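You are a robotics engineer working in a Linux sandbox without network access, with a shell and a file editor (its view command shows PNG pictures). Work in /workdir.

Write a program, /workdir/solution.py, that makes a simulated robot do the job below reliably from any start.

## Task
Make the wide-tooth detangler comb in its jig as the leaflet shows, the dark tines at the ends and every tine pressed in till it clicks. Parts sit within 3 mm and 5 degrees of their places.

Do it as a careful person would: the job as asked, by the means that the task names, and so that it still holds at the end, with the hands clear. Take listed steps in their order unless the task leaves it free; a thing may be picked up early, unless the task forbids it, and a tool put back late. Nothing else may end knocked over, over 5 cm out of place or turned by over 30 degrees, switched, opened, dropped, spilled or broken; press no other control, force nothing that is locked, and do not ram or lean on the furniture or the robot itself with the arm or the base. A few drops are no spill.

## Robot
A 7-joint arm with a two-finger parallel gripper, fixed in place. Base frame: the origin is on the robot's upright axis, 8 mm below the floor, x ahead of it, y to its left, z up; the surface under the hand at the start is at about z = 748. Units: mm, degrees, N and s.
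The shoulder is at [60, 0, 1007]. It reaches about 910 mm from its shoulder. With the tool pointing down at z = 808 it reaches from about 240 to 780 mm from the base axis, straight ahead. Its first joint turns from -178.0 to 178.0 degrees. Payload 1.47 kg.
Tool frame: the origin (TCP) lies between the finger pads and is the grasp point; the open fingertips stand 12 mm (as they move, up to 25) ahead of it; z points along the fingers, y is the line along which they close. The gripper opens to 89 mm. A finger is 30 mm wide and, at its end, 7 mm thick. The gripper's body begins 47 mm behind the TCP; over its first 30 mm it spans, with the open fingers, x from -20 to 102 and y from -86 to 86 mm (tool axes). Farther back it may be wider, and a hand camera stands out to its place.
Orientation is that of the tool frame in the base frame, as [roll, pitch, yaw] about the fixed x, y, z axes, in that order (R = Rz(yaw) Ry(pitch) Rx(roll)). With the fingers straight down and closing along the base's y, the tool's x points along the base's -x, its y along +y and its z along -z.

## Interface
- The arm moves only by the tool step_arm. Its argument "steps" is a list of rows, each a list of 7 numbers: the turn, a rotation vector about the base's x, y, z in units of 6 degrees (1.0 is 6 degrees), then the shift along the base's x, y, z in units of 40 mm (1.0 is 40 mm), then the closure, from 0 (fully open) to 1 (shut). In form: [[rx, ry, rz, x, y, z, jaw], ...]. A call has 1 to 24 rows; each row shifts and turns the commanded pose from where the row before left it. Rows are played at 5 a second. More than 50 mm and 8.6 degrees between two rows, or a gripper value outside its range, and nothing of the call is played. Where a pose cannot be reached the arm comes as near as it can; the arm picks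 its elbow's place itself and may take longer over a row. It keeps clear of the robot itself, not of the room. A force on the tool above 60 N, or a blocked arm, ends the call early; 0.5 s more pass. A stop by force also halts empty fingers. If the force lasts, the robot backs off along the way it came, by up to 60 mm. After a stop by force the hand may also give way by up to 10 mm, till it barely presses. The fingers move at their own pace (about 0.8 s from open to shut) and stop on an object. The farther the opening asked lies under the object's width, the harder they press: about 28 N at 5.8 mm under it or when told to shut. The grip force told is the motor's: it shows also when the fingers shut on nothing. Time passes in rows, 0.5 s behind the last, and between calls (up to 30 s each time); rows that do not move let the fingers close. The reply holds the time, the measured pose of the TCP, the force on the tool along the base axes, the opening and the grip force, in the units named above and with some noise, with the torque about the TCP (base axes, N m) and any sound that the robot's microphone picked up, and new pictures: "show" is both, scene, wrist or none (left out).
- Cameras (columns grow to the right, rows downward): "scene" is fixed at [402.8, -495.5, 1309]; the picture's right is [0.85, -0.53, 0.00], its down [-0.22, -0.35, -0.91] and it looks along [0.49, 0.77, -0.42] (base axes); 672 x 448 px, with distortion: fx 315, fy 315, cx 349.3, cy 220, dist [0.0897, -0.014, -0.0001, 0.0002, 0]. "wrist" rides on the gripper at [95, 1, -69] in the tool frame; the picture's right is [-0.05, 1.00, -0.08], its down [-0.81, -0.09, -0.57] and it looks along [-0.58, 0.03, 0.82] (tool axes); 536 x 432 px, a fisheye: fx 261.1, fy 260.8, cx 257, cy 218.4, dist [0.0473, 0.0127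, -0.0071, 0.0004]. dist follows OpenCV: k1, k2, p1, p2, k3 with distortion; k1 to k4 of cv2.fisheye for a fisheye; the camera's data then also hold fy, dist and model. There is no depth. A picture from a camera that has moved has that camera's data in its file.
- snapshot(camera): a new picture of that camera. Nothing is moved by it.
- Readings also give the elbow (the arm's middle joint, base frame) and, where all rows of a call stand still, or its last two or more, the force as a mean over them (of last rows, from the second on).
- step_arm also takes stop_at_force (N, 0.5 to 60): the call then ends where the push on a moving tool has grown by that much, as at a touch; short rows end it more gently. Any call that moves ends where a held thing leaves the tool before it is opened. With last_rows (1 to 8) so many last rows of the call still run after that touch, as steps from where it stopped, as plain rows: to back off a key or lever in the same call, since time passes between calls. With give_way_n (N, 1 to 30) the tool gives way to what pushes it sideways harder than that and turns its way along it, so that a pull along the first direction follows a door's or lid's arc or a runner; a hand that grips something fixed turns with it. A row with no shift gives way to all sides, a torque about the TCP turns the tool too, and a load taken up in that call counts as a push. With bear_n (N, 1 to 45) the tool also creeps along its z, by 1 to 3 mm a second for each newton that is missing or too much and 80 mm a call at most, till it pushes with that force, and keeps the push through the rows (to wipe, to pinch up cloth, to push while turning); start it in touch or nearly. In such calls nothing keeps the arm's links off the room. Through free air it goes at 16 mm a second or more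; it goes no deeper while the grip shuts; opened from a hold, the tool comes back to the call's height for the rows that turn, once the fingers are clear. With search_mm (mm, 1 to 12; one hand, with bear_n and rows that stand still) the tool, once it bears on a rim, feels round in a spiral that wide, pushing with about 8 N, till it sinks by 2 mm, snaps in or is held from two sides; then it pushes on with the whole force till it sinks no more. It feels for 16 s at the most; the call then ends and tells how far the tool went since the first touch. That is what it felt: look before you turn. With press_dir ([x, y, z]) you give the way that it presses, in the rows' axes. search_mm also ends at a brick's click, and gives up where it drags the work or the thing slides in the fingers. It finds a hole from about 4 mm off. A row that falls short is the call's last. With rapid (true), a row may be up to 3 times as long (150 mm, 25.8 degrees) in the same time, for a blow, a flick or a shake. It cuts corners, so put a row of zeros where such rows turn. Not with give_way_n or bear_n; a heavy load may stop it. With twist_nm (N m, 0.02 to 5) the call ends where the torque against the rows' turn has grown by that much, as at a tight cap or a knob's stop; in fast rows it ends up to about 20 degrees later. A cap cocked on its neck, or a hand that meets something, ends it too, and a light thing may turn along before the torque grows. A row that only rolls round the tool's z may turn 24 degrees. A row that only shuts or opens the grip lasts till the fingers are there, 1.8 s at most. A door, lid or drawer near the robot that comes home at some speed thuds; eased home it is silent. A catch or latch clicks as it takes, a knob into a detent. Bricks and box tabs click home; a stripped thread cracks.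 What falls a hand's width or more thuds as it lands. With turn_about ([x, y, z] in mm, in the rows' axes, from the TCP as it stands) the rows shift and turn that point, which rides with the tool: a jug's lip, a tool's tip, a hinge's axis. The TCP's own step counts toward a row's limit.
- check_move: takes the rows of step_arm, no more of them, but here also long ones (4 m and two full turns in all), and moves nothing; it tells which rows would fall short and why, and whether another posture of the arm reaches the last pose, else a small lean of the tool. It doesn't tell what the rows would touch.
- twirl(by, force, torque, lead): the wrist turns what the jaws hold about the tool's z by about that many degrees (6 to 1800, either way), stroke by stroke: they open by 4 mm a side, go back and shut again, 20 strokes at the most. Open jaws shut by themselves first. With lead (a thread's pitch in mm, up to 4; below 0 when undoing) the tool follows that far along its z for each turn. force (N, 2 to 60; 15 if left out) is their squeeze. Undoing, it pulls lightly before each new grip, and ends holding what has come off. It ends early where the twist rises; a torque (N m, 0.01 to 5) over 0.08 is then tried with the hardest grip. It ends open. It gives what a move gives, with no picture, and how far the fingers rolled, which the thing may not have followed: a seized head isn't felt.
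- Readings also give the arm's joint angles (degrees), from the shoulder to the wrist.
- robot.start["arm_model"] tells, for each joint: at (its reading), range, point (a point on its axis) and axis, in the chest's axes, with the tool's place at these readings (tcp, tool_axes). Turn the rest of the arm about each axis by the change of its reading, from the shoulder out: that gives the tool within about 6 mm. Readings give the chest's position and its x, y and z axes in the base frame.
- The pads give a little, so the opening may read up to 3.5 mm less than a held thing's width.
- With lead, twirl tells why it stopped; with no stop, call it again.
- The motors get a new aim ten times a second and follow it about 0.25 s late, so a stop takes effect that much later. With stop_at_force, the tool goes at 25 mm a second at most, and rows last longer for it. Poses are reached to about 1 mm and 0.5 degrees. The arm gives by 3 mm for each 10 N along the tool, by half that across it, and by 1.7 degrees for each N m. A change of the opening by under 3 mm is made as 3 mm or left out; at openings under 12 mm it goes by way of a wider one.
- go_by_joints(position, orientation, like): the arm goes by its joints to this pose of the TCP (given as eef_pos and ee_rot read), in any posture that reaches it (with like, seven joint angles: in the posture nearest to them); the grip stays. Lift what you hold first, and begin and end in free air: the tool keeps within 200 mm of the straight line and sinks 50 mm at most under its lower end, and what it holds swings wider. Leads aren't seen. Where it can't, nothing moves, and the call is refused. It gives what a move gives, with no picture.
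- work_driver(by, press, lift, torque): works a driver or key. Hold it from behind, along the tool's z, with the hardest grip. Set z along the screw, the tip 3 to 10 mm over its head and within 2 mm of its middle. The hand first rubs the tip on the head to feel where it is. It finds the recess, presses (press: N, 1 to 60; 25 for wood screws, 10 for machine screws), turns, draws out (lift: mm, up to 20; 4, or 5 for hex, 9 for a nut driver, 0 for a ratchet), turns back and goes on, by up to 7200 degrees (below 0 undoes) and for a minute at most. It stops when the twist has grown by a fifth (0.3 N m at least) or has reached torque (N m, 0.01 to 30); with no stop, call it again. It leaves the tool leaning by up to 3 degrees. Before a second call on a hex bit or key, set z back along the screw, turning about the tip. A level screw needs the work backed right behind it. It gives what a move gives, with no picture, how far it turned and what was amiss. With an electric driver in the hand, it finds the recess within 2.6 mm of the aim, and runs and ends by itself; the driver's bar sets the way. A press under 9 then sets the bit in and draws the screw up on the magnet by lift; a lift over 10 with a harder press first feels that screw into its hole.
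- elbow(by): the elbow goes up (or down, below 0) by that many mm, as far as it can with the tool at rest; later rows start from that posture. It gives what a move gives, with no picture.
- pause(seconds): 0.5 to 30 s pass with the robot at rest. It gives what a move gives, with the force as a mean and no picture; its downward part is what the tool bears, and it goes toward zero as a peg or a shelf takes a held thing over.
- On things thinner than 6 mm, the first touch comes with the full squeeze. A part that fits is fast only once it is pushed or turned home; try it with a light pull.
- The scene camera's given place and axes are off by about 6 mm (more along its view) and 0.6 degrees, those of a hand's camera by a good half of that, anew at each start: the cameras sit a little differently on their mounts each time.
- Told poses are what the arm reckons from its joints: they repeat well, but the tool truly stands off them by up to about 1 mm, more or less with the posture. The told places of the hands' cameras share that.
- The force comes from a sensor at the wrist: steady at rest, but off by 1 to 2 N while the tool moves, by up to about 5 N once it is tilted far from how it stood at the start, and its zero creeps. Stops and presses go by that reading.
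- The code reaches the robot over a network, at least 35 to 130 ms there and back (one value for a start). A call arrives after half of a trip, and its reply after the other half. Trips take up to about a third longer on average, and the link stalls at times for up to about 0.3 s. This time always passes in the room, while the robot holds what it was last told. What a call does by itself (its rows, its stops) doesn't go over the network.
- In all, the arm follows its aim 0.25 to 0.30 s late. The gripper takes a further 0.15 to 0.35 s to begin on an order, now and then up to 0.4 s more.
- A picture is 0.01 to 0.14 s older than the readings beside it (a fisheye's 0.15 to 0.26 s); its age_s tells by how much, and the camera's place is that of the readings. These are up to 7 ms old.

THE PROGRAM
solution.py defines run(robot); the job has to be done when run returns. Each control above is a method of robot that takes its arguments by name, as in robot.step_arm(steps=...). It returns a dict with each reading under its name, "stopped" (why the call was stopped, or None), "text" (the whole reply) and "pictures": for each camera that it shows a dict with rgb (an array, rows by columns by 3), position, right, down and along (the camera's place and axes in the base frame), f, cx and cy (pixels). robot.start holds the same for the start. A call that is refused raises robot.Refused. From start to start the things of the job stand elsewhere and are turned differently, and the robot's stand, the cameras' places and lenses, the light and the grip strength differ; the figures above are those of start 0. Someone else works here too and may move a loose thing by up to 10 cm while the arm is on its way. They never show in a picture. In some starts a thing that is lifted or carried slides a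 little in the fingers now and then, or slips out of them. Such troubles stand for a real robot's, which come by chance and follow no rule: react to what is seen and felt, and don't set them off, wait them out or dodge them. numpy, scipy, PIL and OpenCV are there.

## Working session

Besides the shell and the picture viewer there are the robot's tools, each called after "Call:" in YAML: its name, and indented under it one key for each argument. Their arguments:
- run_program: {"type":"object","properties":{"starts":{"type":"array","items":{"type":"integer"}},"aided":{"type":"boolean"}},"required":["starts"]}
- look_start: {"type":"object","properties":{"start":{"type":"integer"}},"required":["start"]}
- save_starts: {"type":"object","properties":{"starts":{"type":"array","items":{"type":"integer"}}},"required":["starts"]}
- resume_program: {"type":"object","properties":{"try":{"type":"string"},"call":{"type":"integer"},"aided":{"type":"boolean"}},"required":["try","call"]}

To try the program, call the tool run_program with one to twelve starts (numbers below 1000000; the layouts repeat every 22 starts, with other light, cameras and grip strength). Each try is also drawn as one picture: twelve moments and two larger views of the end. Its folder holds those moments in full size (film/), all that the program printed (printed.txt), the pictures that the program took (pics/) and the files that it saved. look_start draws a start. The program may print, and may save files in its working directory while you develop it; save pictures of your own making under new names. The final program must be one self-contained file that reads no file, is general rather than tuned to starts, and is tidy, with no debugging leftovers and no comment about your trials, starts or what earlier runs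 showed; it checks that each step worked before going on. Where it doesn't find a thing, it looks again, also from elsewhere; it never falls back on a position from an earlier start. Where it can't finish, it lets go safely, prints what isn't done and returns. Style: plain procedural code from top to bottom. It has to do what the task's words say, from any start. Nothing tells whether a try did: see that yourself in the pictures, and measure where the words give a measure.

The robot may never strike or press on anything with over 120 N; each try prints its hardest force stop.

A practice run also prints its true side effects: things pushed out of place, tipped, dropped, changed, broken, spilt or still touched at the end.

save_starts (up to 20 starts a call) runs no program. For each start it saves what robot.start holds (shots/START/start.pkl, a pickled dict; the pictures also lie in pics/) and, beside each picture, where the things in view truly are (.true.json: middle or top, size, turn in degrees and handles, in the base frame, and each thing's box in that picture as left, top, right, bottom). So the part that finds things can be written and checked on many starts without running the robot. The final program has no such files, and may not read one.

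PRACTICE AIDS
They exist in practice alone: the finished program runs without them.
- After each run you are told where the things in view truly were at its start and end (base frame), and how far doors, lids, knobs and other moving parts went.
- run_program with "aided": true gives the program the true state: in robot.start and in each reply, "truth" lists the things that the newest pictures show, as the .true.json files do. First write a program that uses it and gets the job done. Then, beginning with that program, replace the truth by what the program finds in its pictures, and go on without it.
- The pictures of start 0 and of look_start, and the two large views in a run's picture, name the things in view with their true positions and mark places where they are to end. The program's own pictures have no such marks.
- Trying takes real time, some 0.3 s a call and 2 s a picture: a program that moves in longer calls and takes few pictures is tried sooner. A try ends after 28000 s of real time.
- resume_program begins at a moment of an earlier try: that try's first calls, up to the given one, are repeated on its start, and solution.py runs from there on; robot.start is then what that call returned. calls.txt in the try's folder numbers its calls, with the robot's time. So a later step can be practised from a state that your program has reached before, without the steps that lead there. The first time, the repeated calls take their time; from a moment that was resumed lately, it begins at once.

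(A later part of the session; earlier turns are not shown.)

```bash
cd /workdir && cat src/60_survey.py src/70_spine.py src/80_tines.py src/90_run.py; cat dev/build.sh dev/exp.py dev/x_drop.py dev/t_loose.py
```

```text
# ---------------------------------------------------------------- the jig and the racks

def find_fixture(job):
    """Finds the fixture, looking from elsewhere if need be; returns it with the picture that shows its screws."""
    pics = [picture_of(job.reply, camera, job.mount) for camera in ("scene", "wrist")]
    rise(job, LOOKOUT_HEIGHT)
    if abs(job.reply["joint angles"][2]) > 20:
        straighten_posture(job)
    for lookout in (None, 15, -25, -65, 50):
        if lookout is not None:
            point = np.array([*(SHOULDER + 400 * unit(lookout))[:2], LOOKOUT_HEIGHT])
            travel(job, point, tool_axes(lookout + 80, -10), LOOKOUT_HEIGHT)
            rest(job, show="both")
            pics = [picture_of(job.reply, camera, job.mount) for camera in ("wrist", "scene")]
        for middle, angle in (guess for pic in pics for guess in guess_fixture(pic, job.mount)):
            angle = azimuth_of(middle) + (angle - azimuth_of(middle)) % 180
            for swing, distance in ((0, 380), (50, 340)):
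                travel(job, *view_pose(middle + 30 * unit(angle + 90), angle + swing, -12, distance), LOOKOUT_HEIGHT)
                close_up = look(job)
                fixture = match_screws(close_up, job.mount, middle, angle)
                if fixture is not None:
                    return fixture, close_up
    raise Trouble("the jig wasn't found")


def survey(job):
    """Measures the fixture and the camera's mounting from all sides, and sees which tine stands where."""
    fixture, pic = find_fixture(job)
    pics = [pic]
    job.mount, job.fixture, errors = fit_fixture(pics, job.mount, fixture)
    job.size = job.fixture[4]
    azimuth = azimuth_of(job.fixture[:3])
    for swing, tilt, along, distance in ((40, -15, 0, 280), (45, 15, 150, 260), (100, 0, 150, 240), (160, -10, 0, 260),
                                         (280, -10, 60, 250), (220, 15, -130, 280), (100, 0, -190, 250)):
        pics.append(look_at(job, at(job.fixture, along, 0, 0), azimuth + swing, tilt, distance))
        job.mount, job.fixture, errors = fit_fixture(pics, job.mount, job.fixture)
    note("survey", job.mount, job.fixture, len(errors), np.median(errors))  # dev
    if len(errors) < 16 or np.median(errors) > 0.8:
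        raise Trouble("the jig couldn't be measured")
    job.fixture = facing_lettering(pics, job.mount, job.fixture)
    job.size = job.fixture[4]
    job.seat = np.array([*at(job.fixture, 0, 0, (JIG_FLOOR + SPINE_HEIGHT) * job.size), job.fixture[3], 0.0])
    feet = np.array([at(job.fixture, end * RACK_ALONG, slot * job.size, (RACK_TOP - PEG_LENGTH) * job.size)
                     for end in (1, -1) for slot in RACK_SLOTS])
    tines = [SimpleNamespace(foot=foot, kind=tine_kind(pics, job.mount, job.size, foot)) for foot in feet]
    job.racked = [tine for tine in tines if tine.kind]
    note("racked", [t.kind for t in tines])  # dev
    standing = standing_things(pics, job.mount, job.fixture)
    job.standing = standing[np.linalg.norm((standing[:, None] - feet)[..., :2], axis=-1).min(1) > 18]
    return pics


# ---------------------------------------------------------------- the spine

def spine_in(job, pic):
    """The spine as this picture shows it, or None."""
    for middle, angle in guess_spines(pic, job.mount, job.fixture):
        top = on_level(pic, job.mount, middle, job.fixture[2] + SPINE_HEIGHT * job.size)
        spine = match_holes(pic, job.mount, job.size, top, angle)
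        if spine is not None:
            return fit_spine([pic], job.mount, job.size, spine, np.array([5, 5, 3, 5, 0.3]))[0]
    return None


def find_spine(job, pics):
    """Looks closely wherever the pictures hint at the spine, then round about the fixture."""
    angle, tried = job.fixture[3], []
    lookouts = ((0, 120), (-250, 120), (250, 120), (0, 280), (0, 0))
    wider = (look_at(job, at(job.fixture, along, front, 0), angle, -12, 400) for along, front in lookouts)
    for batch in (pics, wider):
        for pic in batch:
            for middle, _ in guess_spines(pic, job.mount, job.fixture):
                visits = sum(np.linalg.norm(middle - earlier) < 50 for earlier in tried)
                if visits < 2 and (middle - job.fixture[:3]) @ unit(angle + 90) > -150:
                    tried.append(middle)
                    spine = spine_in(job, look_near(job, middle, 60 * visits))
                    if spine is not None:
                        return spine
    raise Trouble("the spine wasn't found with its holes up")


def look_near(job, target, swing=0.0):
    """A picture of a place on the table from above, taken clear of the leaflet."""
    front = unit(job.fixture[3] + 90)
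    target = target + front * max(0.0, -40 - (target - job.fixture[:3]) @ front)
    return look_at(job, target, job.fixture[3] - swing, -8, 270)


def take_spine(job, spine):
    """Grips the spine if it still lies there; returns the grip, or None."""
    about, tilt, lean = spine_grip(job, spine)
    tcp, tool = spine_pose(job, spine, about, tilt, lean)
    set_gap(job, 50)
    travel(job, within_reach(tcp + 70 * UP, tool), tool)
    spine, seen = fit_spine([look(job)], job.mount, job.size, spine, np.array([2, 2, 0.5, 2, 0.1]))
    note("over spine", spine, seen, dev_true(job, spine[:3], "spine"))  # dev
    if seen < 4:
        return None
    set_gap(job, 32)
    tcp, tool = spine_pose(job, spine, about, tilt, lean)
    move(job, tcp + 25 * UP, tool, pace=15)
    if not move(job, tcp, tool, pace=5, stop_at_force=6):
        return None
    set_gap(job, 0)
    note("spine gap", job.reply["finger_gap"], SPINE_WIDTH * job.size)  # dev
    if not holds(job, SPINE_WIDTH):
        set_gap(job, 32)
        return None
    return SimpleNamespace(about=about, tilt=tilt)


def holds(job, width):
    return abs(job.reply["finger_gap"] - width * job.size) < 0.12 * width * job.size


def held_spine(job, grip):
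    """Measures the spine in the hand by its holes; None if they aren't where the grip should have them."""
    tcp, tool = spine_pose(job, job.seat, grip.about, grip.tilt)
    pic = look(job)
    carry = job.tool @ tool.T
    axis = carry @ axis_of(job.seat)
    spine = np.array([*(job.tcp + carry @ (job.seat[:3] - tcp)), angle_of(axis), np.degrees(np.arcsin(axis[2]))])
    first = spine  # dev
    for within in (6.0, 2.0):
        spine, seen = fit_spine([pic], job.mount, job.size, spine, np.array([2, 2, 1, 0.5, 1]), within=within)
    note("held spine", (spine - first)[:3] @ turn(UP * first[3]), (spine - first)[3:], seen, dev_true(job, spine[:3] - 9.2 * job.size * UP, "spine"))  # dev
    return spine if seen >= 3 else None


def seat_spine(job, grip):
    """Carries the held spine to the jig, lowers it between the rails and lets go."""
    tcp, tool = spine_pose(job, job.seat, grip.about, grip.tilt)
    travel(job, tcp + 25 * UP, tool, job.fixture[2] + 70 * job.size + 50)
    if not holds(job, SPINE_WIDTH):
        return
    spine = held_spine(job, grip)
    if spine is None:
        middle = (job.seat[:3] - tcp) @ tool
    else:
        middle = (spine[:3] - job.tcp) @ job.tool
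        tool = turn(UP * wrap(job.seat[3] - spine[3])) @ turn(unit(spine[3] + 90) * spine[4]) @ job.tool
    for along, front in ((0, 0), (1, 0), (-1, 0), (0, 0.9), (0, -0.9)):
        target = job.seat[:3] + along * unit(job.seat[3]) + front * unit(job.seat[3] + 90)
        lower_onto(job, middle, target + 7 * UP, tool)
        move(job, job.tcp - 20 * UP, pace=1.5, stop_at_force=6)
        proud = (job.tcp + job.tool @ middle - target)[2]
        note("spine down", proud, job.force)  # dev
        if proud < 2.2:
            break
    set_gap(job, 32)


def is_seated(job, spine):
    off = (spine[:3] - job.seat[:3]) @ turn(UP * job.seat[3])
    note("spine off", off, wrap(spine[3] - job.seat[3]), spine[4])  # dev
    return np.all(abs(off) < [2.2, 1.6, 2.2]) and abs(wrap(spine[3] - job.seat[3])) < 1.2


def place_spine(job, pics):
    for _ in range(8):
        spine = find_spine(job, pics)
        if is_seated(job, spine):
            job.spine = spine
            return
        grip = take_spine(job, spine)
        if grip is not None:
            seat_spine(job, grip)
        rise(job)
        set_gap(job, FULL_GAP)
        pics = [look(job)]
    raise Trouble("the spine wouldn't go into the jig")


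# ---------------------------------------------------------------- the tines

def take_racked_tine(job, kind):
    """Draws the handiest tine of this kind out of its rack; returns how it is held, or None."""
    grips = [(tine_grip(job, tine), tine) for tine in job.racked if tine.kind == kind]
    (cost, tcp, heading, tilt), tine = min(grips, key=lambda pair: pair[0][0])
    note("TAKE", kind, tine.foot, "cost", cost, "heading", heading - job.fixture[3], "tilt", tilt)  # dev
    tool = tool_axes(heading, tilt)
    job.jaw = 1 - 22 / FULL_GAP
    travel(job, tcp + 55 * UP, tool)
    move(job, tcp + 10 * UP, tool, pace=5, stop_at_force=6)
    lower_onto(job, np.zeros(3), tcp, tool)
    set_gap(job, 0)
    job.racked = [other for other in job.racked if other is not tine]
    held = SimpleNamespace(kind=kind, tilt=tilt, foot=(tine.foot - job.tcp) @ job.tool * [1, 0, 1], axis=UP @ tool)
    note("gap", job.reply["finger_gap"], TINE_WIDTH[kind] * job.size, job.force, job.reply["finger_force"])  # dev
    move(job, job.tcp + 20 * UP, pace=5)
    return held if holds(job, TINE_WIDTH[kind]) else None


def press(job, point, target, deepest, hardest):
    """Presses a point that rides with the tool down on a target in small steps, yielding sideways, then eases off.

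    It stops at the click, so many mm below the target, or at the force that hardest gives for the way made since
    the touch. Returns the depth of the touch and that way.
    """
    rest(job)
    unloaded, aim, touch = job.force, job.tcp.copy(), None
    inward = -unit(azimuth_of(job.tcp))
    job.sounds = ""
    for _ in range(40):
        push, off = job.force - unloaded, target - job.tcp - job.tool @ point
        note("   press", -off @ turn(UP * job.fixture[3]), push @ turn(UP * job.fixture[3]), job.reply["finger_gap"], job.sounds)  # dev
        if touch is None and push[2] > 1.8:
            touch = off[2]
        way = 0.0 if touch is None else off[2] - touch
        if "snap" in job.sounds or off[2] > deepest or push[2] > hardest(way):
            break
        if touch is None:
            step = off * [0.5, 0.5, 0] - 1.5 * UP
        else:
            # The arm gives under load, and outward as it does; the aim leads it by as much.
            step = 2.0 * (0.25 * inward - UP) + np.clip(0.2 * push * [1, 1, 0], -0.8, 0.8)
        play(job, [(np.zeros(3), step)])
        aim += step
    play(job, [(np.zeros(3), (job.tcp - aim) / 2)] * 2)
    note("   eased", job.force - unloaded, touch, way)  # dev
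    return touch, way


def caught_sideways(job):
    """Whether the held tine resists a nudge to either side, as it does with its peg in a hole."""
    side, forces = job.tool[:, 1], []
    for shift in (2.0, -4.0, 2.0):
        play(job, [(np.zeros(3), shift * side)] + [(np.zeros(3), np.zeros(3))] * 2)
        forces.append(job.force @ side)
    note("nudge", np.array(forces))  # dev
    return forces[1] - forces[0] > 1.5


def press_from_above(job, index):
    """Presses a started tine home with the shut fingertips; True at its click."""
    tool = tool_axes(job.fixture[3])
    top = hole_places(job.spine, job.size)[index] + (TINE_LENGTH[HOLE_KINDS[index]] - PEG_LENGTH) * job.size * UP
    rise(job, top[2] + FINGERTIP + 22)
    move(job, top + 20 * UP - tool @ TINE_GRIP, tool, pace=15)
    set_gap(job, 0)
    lower_onto(job, TINE_GRIP, top + 9 * UP, tool)
    press(job, TINE_GRIP, top, 4.0, lambda way: 48.0)
    return "snap" in job.sounds


def insert_tine(job, held, index):
    """Brings the held tine to its hole and presses it in; True if it clicked."""
    angle = job.fixture[3]
    hole = hole_places(job.spine, job.size)[index]
    tool = tool_axes(angle, -20)
    travel(job, hole + 45 * unit(angle + 90) - 10 * unit(angle) + 20 * UP - tool @ held.foot, tool)
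    pic = look(job)
    if not holds(job, TINE_WIDTH[held.kind]):
        return False
    spine, seen = fit_spine([pic], job.mount, job.size, job.seat, np.array([1, 1, 0.01, 0.2, 0.01]), range(index, 8))
    note("holes", (spine - job.seat)[:3] @ turn(UP * angle), (spine - job.seat)[3], seen, dev_true(job, job.seat[:3], "spine"))  # dev
    job.spine = spine
    hole = hole_places(spine, job.size)[index]
    seen = measure_foot(pic, job.mount, job.size, held.foot, held.axis)
    note("foot", np.array(seen), dev_true(job, job.tcp + job.tool @ (held.foot + held.axis * TINE_LENGTH[held.kind] * job.size / 2)), held.tilt + 20, held.foot)  # dev
    foot = held.foot
    if seen is not None:
        foot = foot + [0, seen[0], 0]
    tool = tool_axes(angle, held.tilt)
    move(job, hole + 30 * unit(angle + 90) - 3 * unit(angle) + 14 * UP - tool @ foot, tool, pace=15)
    for along in (0, -2.5, 2.5, -5):
        target = hole + along * unit(angle)
        lower_onto(job, foot, target + 3 * UP, tool)
        touch, way = press(job, foot, target, PEG_LENGTH * job.size + 1, lambda way: 30.0 if way > 0.5 else 8.0)
        if way > 0.5:
            break
    clicked = "snap" in job.sounds
    if not clicked:
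        caught_sideways(job)
    set_gap(job, 22)
    return clicked or press_from_above(job, index)


def place_tine(job, index):
    kind = HOLE_KINDS[index]
    held = take_racked_tine(job, kind)
    ok = held is not None and insert_tine(job, held, index)
    note("RESULT", index, ok)  # dev
    foot = hole_places(job.spine, job.size)[index] - UP * PEG_LENGTH * job.size
    job.fitted.append(SimpleNamespace(foot=foot, kind=kind))


# ---------------------------------------------------------------- the job

def run(robot):
    job = SimpleNamespace(robot=robot, jaw=0.0, mount=np.zeros(6), sounds="", fixture=None, spine=None, fitted=[])
    take_reading(job, robot.start)
    try:
        place_spine(job, survey(job))
        for index in range(len(HOLES)):
            place_tine(job, index)
        rise(job)
        look_at(job, job.seat[:3], job.fixture[3], 0, 300)
    except Trouble as trouble:
        print("not done:", trouble)
cd /workdir; cat src/*.py > dev/sol.py
if [ "$1" = final ]; then grep -v '# dev$' dev/sol.py > solution.py; else cp dev/sol.py solution.py; fi
python3 -m py_compile solution.py
"""Builds solution.py = library + a job state from a pickle + an experiment body."""
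import sys,pickle,base64
def build(body, pkls):
    states=[pickle.load(open(f,'rb')) for f in pkls]
    blob=base64.b64encode(pickle.dumps([(p['tcp'],j) for p,j in states])).decode()
    src=open('dev/sol.py').read()+f'''

import base64
def run(robot):
    S=pickle.loads(base64.b64decode("{blob}"))
    j=min(S,key=lambda s:np.linalg.norm(s[0]-robot.start["eef_pos"]))[1]
    job=SimpleNamespace(robot=robot,**j)
    for k,v in dict(holding=False,spine=job.seat,last_seen=job.seat[:3],clicks=0).items():
        if getattr(job,k,None) is None: setattr(job,k,v)
    take_reading(job,robot.start)
    experiment(job)
'''+open(body).read()
    open('solution.py','w').write(src)
if __name__=='__main__': build(sys.argv[1],sys.argv[2:])
def experiment(job):
    rng=np.random.default_rng(int(abs(job.fixture[0])))
    F=job.fixture; drops=[]
    for index in range(8):
        held=take_racked_tine(job,HOLE_KINDS[index])
        if held is None: continue
        rise(job)
        end=np.sign((job.tcp-F[:3])@unit(F[3])); H=travel_height(job)-F[2]
        way=[job.tcp,at(F,end*160,65,H),at(F,HOLES[index],55,H),at(F,HOLES[index],55,85),at(F,HOLES[index],0,80)]
        k=rng.choice([0,0,0,1,1,2,3,3]); u=rng.uniform(0.05,1)
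        tool=tool_axes(F[3])
        for w in way[1:k+1]: move(job,w,tool)
        rows=path_rows(job,way[k+1],tool,35)
        n=int(u*len(rows))
        steps=[[*map(float,a/6),*map(float,b/40),1.0 if i<n else 0.8] for i,(a,b) in enumerate(rows)][:24]
        job.jaw=0.8
        take_reading(job,job.robot.step_arm(steps=steps)); rest(job)
        note("drop",k,u,(way[k]+u*(way[k+1]-way[k])-F[:3])@turn(UP*F[3]))
        rise(job)
    set_gap(job,89)
    T={}
    for a in (-200,0,200):
        look_at(job,at(F,a,80,0),F[3],-12,400)
        for t in job.reply["truth"]:
            if "tine" in t["name"] and all(np.linalg.norm(np.array(c)-t["centre"])>5 for c in T): T[tuple(t["centre"])]=t
    for c,t in T.items():
        note("lies",t["name"],(c-F[:3])@turn(UP*F[3]),t["tilt"],t["yaw"])
        for a,f in ((0,0),(100,50),(100,-50)):
            p=np.array(c)+a*unit(F[3])+f*unit(F[3]+90); front=unit(F[3]+90)
            p=p+front*max(0,-40-(p-F[:3])@front)
            look_at(job,p,F[3],-8,235)
import sys,glob,time; sys.path.insert(0,'dev')
import sol
from sol import *
from mont import mont
sol.note=lambda *a: print('   ',*[round(float(x),2) if isinstance(x,(float,np.floating)) else x for x in a])
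ims=[]
for r in ('012_start1','015_start5','014_start3','013_start9'):
    fs=sorted(glob.glob(f'runs/{r}/p*.pkl'))
    P=[pickle.load(open(f,'rb')) for f in fs]
    job=SimpleNamespace(**P[0][1]); job.racked=[]
    T={}
    for p,_ in P[:3]:
        for t in p['truth']:
            if 'tine' in t['name']: T[tuple(t['centre'])]=t
    for i,(c,t) in enumerate(T.items()):
        if c[2]<700 or (r[-1]=='3' and i>2): continue
        pics=[p for p,_ in P[3+3*i:6+3*i]]; kind='dark' if 'end' in t['name'] else 'light'
        t0=time.time()
        maps=[stray_warmth(job,p) for p in pics]
        W=warm_patches(job,pics[0],*maps[0])
        pt,lv=min(W,key=lambda w:np.linalg.norm(w[0]-c))
        if np.linalg.norm((pt-c)[:2])>12: pt=np.r_[np.array(c[:2])+[3,-2],pt[2]]
        tine=fit_tine(job,pics,maps,pt,lv,kind)
        if tine is None: print(r,i,'NONE'); continue
        mid=tine.foot+tine.axis*TINE_LENGTH[kind]*job.size/2
        print(r,i,len(W),mid-c,t['tilt'],round(np.degrees(np.arccos(tine.axis[2]))),round(time.time()-t0,1))
        uv=project(pics[0],job.mount,mid).round().astype(int)-45
        im=cv2.resize(np.pad(pics[0]['rgb'],((50,50),(50,50),(0,0)))[uv[1]+50:uv[1]+140,uv[0]+50:uv[0]+140],None,fx=2.4,fy=2.4,interpolation=cv2.INTER_CUBIC)
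        f=(project(pics[0],job.mount,tine.foot-4*tine.axis)-uv+0.5)*2.4
        cv2.circle(im,tuple(f.round().astype(int).tolist()),3,(255,0,0),-1); ims.append(im)
cv2.imwrite('/tmp/a.png',mont(ims,7)[...,::-1])
```

```bash
cd /workdir && sh dev/build.sh
```

```text
(no output)
```

Call:
run_program:
  starts: [6,7,8,10,11,12,13,14,15,16]
  aided: true

```text
start 6: the program ran to its end; ended at 590 s after 516 calls; force stops 0; side effects: none; picture: runs/018_start6/film.png
truly, at the start (base frame, mm): comb spine middle [448.0, 184.0, 745.0], turned 133.0 degrees; end tine middle [642.0, 475.0, 772.0], turned -88.0 degrees; comb tine middle [517.0, 471.0, 770.0], turned -88.0 degrees; comb tine middle [559.0, 472.0, 770.0], turned -88.0 degrees; comb tine middle [600.0, 473.0, 770.0], turned -88.0 degrees; comb tine middle [530.0, 71.0, 770.0], turned -88.0 degrees; comb tine middle [614.0, 74.0, 770.0], turned -88.0 degrees; comb tine middle [656.0, 75.0, 770.0], turned -88.0 degrees; end tine middle [572.0, 72.0, 772.0], turned -88.0 degrees; stirring rod middle [-64.0, 432.0, 924.0], turned -60.0 degrees; utensil pot middle [-75.0, 451.0, 883.0], turned -60.0 degrees; dial middle [-85.0, 351.0, 892.0], turned to 0.0 degrees (shut 0.0, open 355.0); kitchen timer middle [-85.0, 351.0, 861.0], turned -114.0 degrees; lab beaker middle [-208.0, 396.0, 891.0], turned -112.0 degrees; china bowl middle [-240.0, 590.0, 865.0], turned -88.0 degrees
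truly, at the end (base frame, mm): comb spine middle [586.0, 272.0, 753.0], turned -88.0 degrees; end tine middle [586.0, 260.0, 785.0], turned -75.0 degrees; comb tine middle [585.0, 290.0, 783.0], turned -88.0 degrees; comb tine middle [587.0, 304.0, 788.0], turned -91.0 degrees; comb tine middle [586.0, 275.0, 783.0], turned -101.0 degrees; comb tine middle [583.0, 350.0, 783.0], turned -88.0 degrees; comb tine middle [586.0, 319.0, 788.0], turned -45.0 degrees; comb tine middle [584.0, 335.0, 783.0], turned -118.0 degrees; end tine middle [583.0, 365.0, 785.0], turned -88.0 degrees; comb leaflet middle [844.0, 267.0, 876.0], turned -88.0 degrees; lavender roller bottle middle [619.0, -17.0, 767.0], turned -66.0 degrees; jojoba roller bottle middle [458.0, -68.0, 767.0], turned -101.0 degrees
truly, parts that move: dial turns from 0 (shut) to 355 (open) degrees: 0 at the start, 0 to 0 on the way, 0 at the end

start 7: the program ran to its end; ended at 351 s after 290 calls; force stops 0; side effects: none; picture: runs/018_start7/film.png
truly, at the start (base frame, mm): comb spine middle [676.0, 196.0, 743.0], turned -91.0 degrees; end tine middle [552.0, 27.0, 768.0], turned -86.0 degrees; comb tine middle [526.0, 426.0, 766.0], turned -86.0 degrees; comb tine middle [566.0, 428.0, 766.0], turned -86.0 degrees; comb tine middle [646.0, 434.0, 766.0], turned -86.0 degrees; comb tine middle [606.0, 431.0, 766.0], turned -86.0 degrees; comb tine middle [592.0, 29.0, 766.0], turned -86.0 degrees; comb tine middle [672.0, 34.0, 766.0], turned -86.0 degrees; end tine middle [632.0, 32.0, 768.0], turned -86.0 degrees; stirring rod middle [3.0, 396.0, 920.0], turned -131.0 degrees; utensil pot middle [16.0, 411.0, 880.0], turned -131.0 degrees
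truly, at the end (base frame, mm): comb spine middle [599.0, 230.0, 751.0], turned -86.0 degrees; end tine middle [593.0, 317.0, 781.0], turned -45.0 degrees; comb tine middle [596.0, 260.0, 779.0], turned -86.0 degrees; comb tine middle [596.0, 275.0, 779.0], turned -165.0 degrees; comb tine middle [626.0, 425.0, 752.0], turned -62.0 degrees; comb tine middle [598.0, 247.0, 779.0], turned -60.0 degrees; comb tine middle [594.0, 303.0, 779.0], turned -46.0 degrees; comb tine middle [595.0, 289.0, 779.0], turned -117.0 degrees; end tine middle [600.0, 217.0, 781.0], turned -112.0 degrees; comb leaflet middle [825.0, 258.0, 863.0], turned -82.0 degrees; lavender roller bottle middle [607.0, -81.0, 765.0], turned -82.0 degrees; jojoba roller bottle middle [484.0, -58.0, 765.0], turned -53.0 degrees; rosemary roller bottle middle [583.0, -180.0, 765.0], turned -67.0 degrees; rosehip roller bottle middle [657.0, -178.0, 765.0], turned -120.0 degrees

start 8: the program ran to its end; ended at 497 s after 465 calls; force stops 0; side effects: none; picture: runs/018_start8/film.png
truly, at the start (base frame, mm): comb spine middle [40.0, -465.0, 751.0], turned -67.0 degrees; end tine middle [532.0, -473.0, 777.0], turned -166.0 degrees; comb tine middle [522.0, -434.0, 775.0], turned -166.0 degrees; comb tine middle [542.0, -512.0, 775.0], turned -166.0 degrees; comb tine middle [552.0, -552.0, 775.0], turned -166.0 degrees; comb tine middle [135.0, -533.0, 775.0], turned -166.0 degrees; comb tine middle [155.0, -612.0, 775.0], turned -166.0 degrees; comb tine middle [165.0, -651.0, 775.0], turned -166.0 degrees; end tine middle [145.0, -572.0, 777.0], turned -166.0 degrees; stirring rod middle [421.0, 76.0, 928.0], turned -149.0 degrees; utensil pot middle [439.0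, 86.0, 888.0], turned -149.0 degrees
truly, at the end (base frame, mm): comb spine middle [343.0, -542.0, 759.0], turned -166.0 degrees; end tine middle [429.0, -520.0, 789.0], turned 115.0 degrees; comb tine middle [415.0, -524.0, 787.0], turned -165.0 degrees; comb tine middle [387.0, -531.0, 787.0], turned -136.0 degrees; comb tine middle [345.0, -542.0, 787.0], turned -154.0 degrees; comb tine middle [402.0, -529.0, 793.0], turned -121.0 degrees; comb tine middle [362.0, -538.0, 793.0], turned 154.0 degrees; comb tine middle [373.0, -534.0, 787.0], turned 126.0 degrees; end tine middle [331.0, -545.0, 789.0], turned -166.0 degrees; comb leaflet middle [314.0, -787.0, 867.0], turned -171.0 degrees; lavender roller bottle middle [47.0, -660.0, 775.0], turned 135.0 degrees; jojoba roller bottle middle [4.0, -565.0, 775.0], turned -125.0 degrees; rosehip roller bottle middle [-31.0, -720.0, 775.0], turned 149.0 degrees

start 10: the program ran to its end; ended at 340 s after 270 calls; force stops 0; side effects: none; picture: runs/018_start10/film.png
truly, at the start (base frame, mm): comb spine middle [592.0, 177.0, 760.0], turned 101.0 degrees; end tine middle [633.0, -127.0, 787.0], turned -105.0 degrees; comb tine middle [651.0, 282.0, 785.0], turned -105.0 degrees; comb tine middle [693.0, 271.0, 785.0], turned -105.0 degrees; comb tine middle [777.0, 248.0, 785.0], turned -105.0 degrees; comb tine middle [549.0, -105.0, 785.0], turned -105.0 degrees; comb tine middle [591.0, -116.0, 785.0], turned -105.0 degrees; comb tine middle [735.0, 259.0, 785.0], turned -105.0 degrees; end tine middle [675.0, -138.0, 787.0], turned -105.0 degrees; stirring rod middle [168.0, 421.0, 941.0], turned -50.0 degrees; utensil pot middle [154.0, 438.0, 898.0], turned -50.0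 degrees; dial middle [78.0, 337.0, 906.0], turned to 0.0 degrees (shut 0.0, open 355.0)
truly, at the end (base frame, mm): comb spine middle [663.0, 71.0, 768.0], turned -105.0 degrees; end tine middle [660.0, 59.0, 801.0], turned -104.0 degrees; comb tine middle [683.0, 149.0, 799.0], turned -110.0 degrees; comb tine middle [693.0, 270.0, 785.0], turned -95.0 degrees; comb tine middle [726.0, 276.0, 769.0], turned -112.0 degrees; comb tine middle [643.0, 187.0, 753.0], turned 165.0 degrees; comb tine middle [671.0, 104.0, 799.0], turned -75.0 degrees; comb tine middle [667.0, 89.0, 799.0], turned -115.0 degrees; end tine middle [687.0, 164.0, 801.0], turned -135.0 degrees; comb leaflet middle [924.0, 56.0, 889.0], turned -101.0 degrees; jojoba roller bottle middle [464.0, -192.0, 779.0], turned -118.0 degrees; lavender roller bottle middle [557.0, -244.0, 779.0], turned -104.0 degrees; rosehip roller bottle middle [634.0, -307.0, 779.0], turned -129.0 degrees; rosemary roller bottle middle [502.0, -312.0, 779.0], turned -57.0 degrees
truly, parts that move: dial turns from 0 (shut) to 355 (open) degrees: 0 at the start, 0 to 0 on the way, 0 at the end

start 11: the program ran to its end; ended at 384 s after 314 calls; force stops 0; side effects: none; picture: runs/018_start11/film.png
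truly, at the start (base frame, mm): comb spine middle [711.0, 181.0, 751.0], turned 84.0 degrees; end tine middle [637.0, 399.0, 779.0], turned -91.0 degrees; comb tine middle [547.0, 401.0, 777.0], turned -91.0 degrees; comb tine middle [592.0, 400.0, 777.0], turned -91.0 degrees; comb tine middle [682.0, 398.0, 777.0], turned -91.0 degrees; comb tine middle [538.0, 1.0, 777.0], turned -91.0 degrees; comb tine middle [628.0, -1.0, 777.0], turned -91.0 degrees; comb tine middle [583.0, 0.0, 777.0], turned -91.0 degrees; end tine middle [673.0, -2.0, 779.0], turned -91.0 degrees; rosemary roller bottle middle [492.0, -212.0, 770.0], turned -65.0 degrees; green roller ball middle [499.0, -281.0, 756.0], turned -91.0 degrees; jojoba roller bottle middle [557.0, -164.0, 770.0], turned -72.0 degrees; yellow roller ball middle [498.0, -325.0, 756.0], turned -91.0 degrees; rosehip roller bottle middle [622.0, -208.0, 770.0], turned -63.0 degrees; lavender roller bottle middle [609.0, -56.0, 770.0], turned -136.0 degrees
truly, at the end (base frame, mm): comb spine middle [609.0, 199.0, 760.0], turned -91.0 degrees; end tine middle [612.0, 298.0, 793.0], turned -115.0 degrees; comb tine middle [611.0, 282.0, 791.0], turned -111.0 degrees; comb tine middle [610.0, 234.0, 792.0], turned -81.0 degrees; comb tine middle [609.0, 202.0, 791.0], turned -80.0 degrees; comb tine middle [611.0, 250.0, 791.0], turned -91.0 degrees; comb tine middle [610.0, 218.0, 792.0], turned -80.0 degrees; comb tine middle [611.0, 266.0, 792.0], turned -91.0 degrees; end tine middle [609.0, 186.0, 793.0], turned -92.0 degrees; comb leaflet middle [873.0, 175.0, 864.0], turned -90.0 degrees; lavender roller bottle middle [609.0, -56.0, 770.0], turned -136.0 degrees; jojoba roller bottle middle [557.0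, -164.0, 770.0], turned -72.0 degrees; rosehip roller bottle middle [622.0, -208.0, 770.0], turned -63.0 degrees

start 12: the program ran to its end; ended at 588 s after 549 calls; force stops 0; side effects: none; picture: runs/018_start12/film.png
truly, at the start (base frame, mm): comb spine middle [284.0, 197.0, 753.0], turned 67.0 degrees; end tine middle [338.0, 169.0, 779.0], turned -3.0 degrees; comb tine middle [330.0, 44.0, 777.0], turned -3.0 degrees; comb tine middle [333.0, 85.0, 777.0], turned -3.0 degrees; comb tine middle [335.0, 127.0, 777.0], turned -3.0 degrees; comb tine middle [730.0, 20.0, 777.0], turned -3.0 degrees; comb tine middle [735.0, 104.0, 777.0], turned -3.0 degrees; comb tine middle [737.0, 146.0, 777.0], turned -3.0 degrees; end tine middle [732.0, 62.0, 779.0], turned -3.0 degrees; comb leaflet middle [606.0, 332.0, 865.0], turned 6.0 degrees
truly, at the end (base frame, mm): comb spine middle [533.0, 95.0, 761.0], turned -3.0 degrees; end tine middle [441.0, 100.0, 795.0], turned -36.0 degrees; comb tine middle [486.0, 97.0, 791.0], turned -1.0 degrees; comb tine middle [471.0, 98.0, 791.0], turned -38.0 degrees; comb tine middle [456.0, 99.0, 791.0], turned -32.0 degrees; comb tine middle [540.0, 198.0, 746.0], turned -81.0 degrees; comb tine middle [516.0, 96.0, 791.0], turned -30.0 degrees; comb tine middle [500.0, 97.0, 796.0], turned -29.0 degrees; end tine middle [544.0, 94.0, 793.0], turned -3.0 degrees; comb leaflet middle [606.0, 332.0, 865.0], turned 6.0 degrees; jojoba roller bottle middle [788.0, -31.0, 774.0], turned 60.0 degrees; lavender roller bottle middle [832.0, 25.0, 774.0], turned -64.0 degrees; rosemary roller bottle middle [878.0, 52.0, 774.0], turned 16.0 degrees; rosehip roller bottle middle [897.0,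 116.0, 774.0], turned 51.0 degrees

start 13: the program ran to its end; ended at 647 s after 602 calls; force stops 1, the hardest at 60 N; side effects: none; picture: runs/018_start13/film.png
truly, at the start (base frame, mm): comb spine middle [483.0, 74.0, 748.0], turned -9.0 degrees; end tine middle [753.0, 232.0, 773.0], turned -104.0 degrees; comb tine middle [634.0, 261.0, 771.0], turned -104.0 degrees; comb tine middle [674.0, 252.0, 771.0], turned -104.0 degrees; comb tine middle [540.0, -128.0, 771.0], turned -104.0 degrees; comb tine middle [713.0, 242.0, 771.0], turned -104.0 degrees; comb tine middle [619.0, -147.0, 771.0], turned -104.0 degrees; comb tine middle [580.0, -137.0, 771.0], turned -104.0 degrees; end tine middle [659.0, -156.0, 773.0], turned -104.0 degrees; jojoba roller bottle middle [455.0, -226.0, 768.0], turned -103.0 degrees; rosemary roller bottle middle [470.0, -359.0, 768.0], turned -53.0 degrees; green roller ball middle [436.0, -393.0, 753.0], turned -104.0 degrees; yellow roller ball middle [425.0, -437.0, 753.0], turned -104.0 degrees; lavender roller bottle middle [601.0, -215.0, 768.0], turned -76.0 degrees; rosehip roller bottle middle [634.0, -283.0, 768.0], turned -82.0 degrees
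truly, at the end (base frame, mm): comb spine middle [646.0, 52.0, 755.0], turned -104.0 degrees; end tine middle [644.0, 41.0, 786.0], turned -90.0 degrees; comb tine middle [654.0, 83.0, 784.0], turned -71.0 degrees; comb tine middle [652.0, 71.0, 790.0], turned -77.0 degrees; comb tine middle [659.0, 100.0, 790.0], turned -111.0 degrees; comb tine middle [648.0, 57.0, 790.0], turned -81.0 degrees; comb tine middle [666.0, 128.0, 790.0], turned -142.0 degrees; comb tine middle [662.0, 113.0, 790.0], turned -133.0 degrees; end tine middle [667.0, 140.0, 786.0], turned -133.0 degrees; comb leaflet middle [922.0, 18.0, 865.0], turned -104.0 degrees; lavender roller bottle middle [601.0, -215.0, 768.0], turned -76.0 degrees; rosehip roller bottle middle [634.0, -283.0, 768.0], turned -82.0 degrees; jojoba roller bottle middle [455.0, -226.0, 768.0], turned -103.0 degrees

start 14: the program ran to its end; ended at 401 s after 342 calls; force stops 0; side effects: none; picture: runs/018_start14/film.png
truly, at the start (base frame, mm): comb spine middle [448.0, 251.0, 747.0], turned -54.0 degrees; end tine middle [627.0, 393.0, 773.0], turned -91.0 degrees; comb tine middle [544.0, 394.0, 771.0], turned -91.0 degrees; comb tine middle [585.0, 394.0, 771.0], turned -91.0 degrees; comb tine middle [668.0, 393.0, 771.0], turned -91.0 degrees; comb tine middle [581.0, -6.0, 771.0], turned -91.0 degrees; comb tine middle [623.0, -7.0, 771.0], turned -91.0 degrees; comb tine middle [664.0, -7.0, 771.0], turned -91.0 degrees; end tine middle [540.0, -6.0, 773.0], turned -91.0 degrees; stirring rod middle [13.0, 405.0, 924.0], turned -72.0 degrees; utensil pot middle [7.0, 425.0, 884.0], turned -72.0 degrees; dial middle [-41.0, 314.0, 894.0], turned to 0.0 degrees (shut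 0.0, open 355.0); kitchen timer middle [-41.0, 314.0, 863.0], turned -116.0 degrees; lab beaker middle [-130.0, 360.0, 894.0], turned -56.0 degrees
truly, at the end (base frame, mm): comb spine middle [604.0, 194.0, 755.0], turned -91.0 degrees; end tine middle [604.0, 182.0, 786.0], turned -91.0 degrees; comb tine middle [604.0, 226.0, 784.0], turned -91.0 degrees; comb tine middle [604.0, 211.0, 784.0], turned -61.0 degrees; comb tine middle [604.0, 197.0, 784.0], turned -90.0 degrees; comb tine middle [604.0, 241.0, 784.0], turned -91.0 degrees; comb tine middle [604.0, 255.0, 784.0], turned -121.0 degrees; comb tine middle [604.0, 270.0, 784.0], turned -120.0 degrees; end tine middle [605.0, 285.0, 786.0], turned -62.0 degrees; comb leaflet middle [850.0, 267.0, 872.0], turned -84.0 degrees; jojoba roller bottle middle [498.0, -61.0, 766.0], turned -110.0 degrees; lavender roller bottle middle [574.0, -138.0, 766.0], turned -73.0 degrees; rosehip roller bottle middle [698.0, -190.0, 766.0], turned -114.0 degrees; rosemary roller bottle middle [567.0, -215.0, 766.0], turned -149.0 degrees
truly, parts that move: dial turns from 0 (shut) to 355 (open) degrees: 0 at the start, 0 to 0 on the way, 0 at the end

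start 15: the program ran to its end; ended at 453 s after 390 calls; force stops 0; side effects: none; picture: runs/018_start15/film.png
truly, at the start (base frame, mm): comb spine middle [361.0, -65.0, 759.0], turned -37.0 degrees; end tine middle [656.0, -37.0, 784.0], turned -94.0 degrees; comb tine middle [577.0, -31.0, 782.0], turned -94.0 degrees; comb tine middle [607.0, 368.0, 782.0], turned -94.0 degrees; comb tine middle [687.0, 362.0, 782.0], turned -94.0 degrees; comb tine middle [567.0, 371.0, 782.0], turned -94.0 degrees; comb tine middle [647.0, 365.0, 782.0], turned -94.0 degrees; comb tine middle [616.0, -34.0, 782.0], turned -94.0 degrees; end tine middle [537.0, -28.0, 784.0], turned -94.0 degrees; lavender roller bottle middle [564.0, -128.0, 781.0], turned -112.0 degrees; jojoba roller bottle middle [491.0, -169.0, 781.0], turned -108.0 degrees; dial middle [42.0, 338.0, 906.0], turned to 0.0 degrees (shut 0.0, open 355.0); kitchen timer middle [42.0, 338.0, 875.0], turned -129.0 degrees
truly, at the end (base frame, mm): comb spine middle [611.0, 168.0, 766.0], turned -94.0 degrees; end tine middle [611.0, 156.0, 798.0], turned -94.0 degrees; comb tine middle [617.0, 241.0, 795.0], turned -54.0 degrees; comb tine middle [613.0, 184.0, 796.0], turned -136.0 degrees; comb tine middle [614.0, 198.0, 795.0], turned -95.0 degrees; comb tine middle [678.0, 152.0, 752.0], turned -65.0 degrees; comb tine middle [615.0, 213.0, 795.0], turned -16.0 degrees; comb tine middle [616.0, 227.0, 795.0], turned -54.0 degrees; end tine middle [618.0, 256.0, 797.0], turned -54.0 degrees; comb leaflet middle [840.0, 237.0, 886.0], turned -104.0 degrees; lavender roller bottle middle [564.0, -128.0, 781.0], turned -112.0 degrees; jojoba roller bottle middle [491.0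, -169.0, 781.0], turned -108.0 degrees; rosehip roller bottle middle [670.0, -202.0, 781.0], turned -105.0 degrees
truly, parts that move: dial turns from 0 (shut) to 355 (open) degrees: 0 at the start, 0 to 0 on the way, 0 at the end

start 16: the program ran to its end; ended at 396 s after 287 calls; force stops 0; side effects: none; picture: runs/018_start16/film.png
truly, at the start (base frame, mm): comb spine middle [397.0, 140.0, 743.0], turned 159.0 degrees; end tine middle [549.0, -39.0, 768.0], turned -95.0 degrees; comb tine middle [586.0, 359.0, 766.0], turned -95.0 degrees; comb tine middle [625.0, 356.0, 766.0], turned -95.0 degrees; comb tine middle [587.0, -42.0, 766.0], turned -95.0 degrees; comb tine middle [664.0, 352.0, 766.0], turned -95.0 degrees; comb tine middle [626.0, -46.0, 766.0], turned -95.0 degrees; comb tine middle [665.0, -50.0, 766.0], turned -95.0 degrees; end tine middle [702.0, 349.0, 768.0], turned -95.0 degrees
truly, at the end (base frame, mm): comb spine middle [625.0, 154.0, 751.0], turned -95.0 degrees; end tine middle [633.0, 240.0, 780.0], turned -55.0 degrees; comb tine middle [628.0, 184.0, 778.0], turned -16.0 degrees; comb tine middle [544.0, 363.0, 737.0], turned 13.0 degrees; comb tine middle [632.0, 226.0, 778.0], turned -55.0 degrees; comb tine middle [470.0, 291.0, 737.0], turned 53.0 degrees; comb tine middle [630.0, 212.0, 778.0], turned -53.0 degrees; comb tine middle [629.0, 198.0, 778.0], turned -95.0 degrees; end tine middle [624.0, 143.0, 780.0], turned -96.0 degrees; comb leaflet middle [806.0, 0.0, 856.0], turned -93.0 degrees; lavender roller bottle middle [624.0, -129.0, 767.0], turned -64.0 degrees; jojoba roller bottle middle [544.0, -147.0, 767.0], turned -116.0 degrees
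truly, parts that move: dial turns from 0 (shut) to 355 (open) degrees: 0 at the start, 0 to 0 on the way, 0 at the end
```

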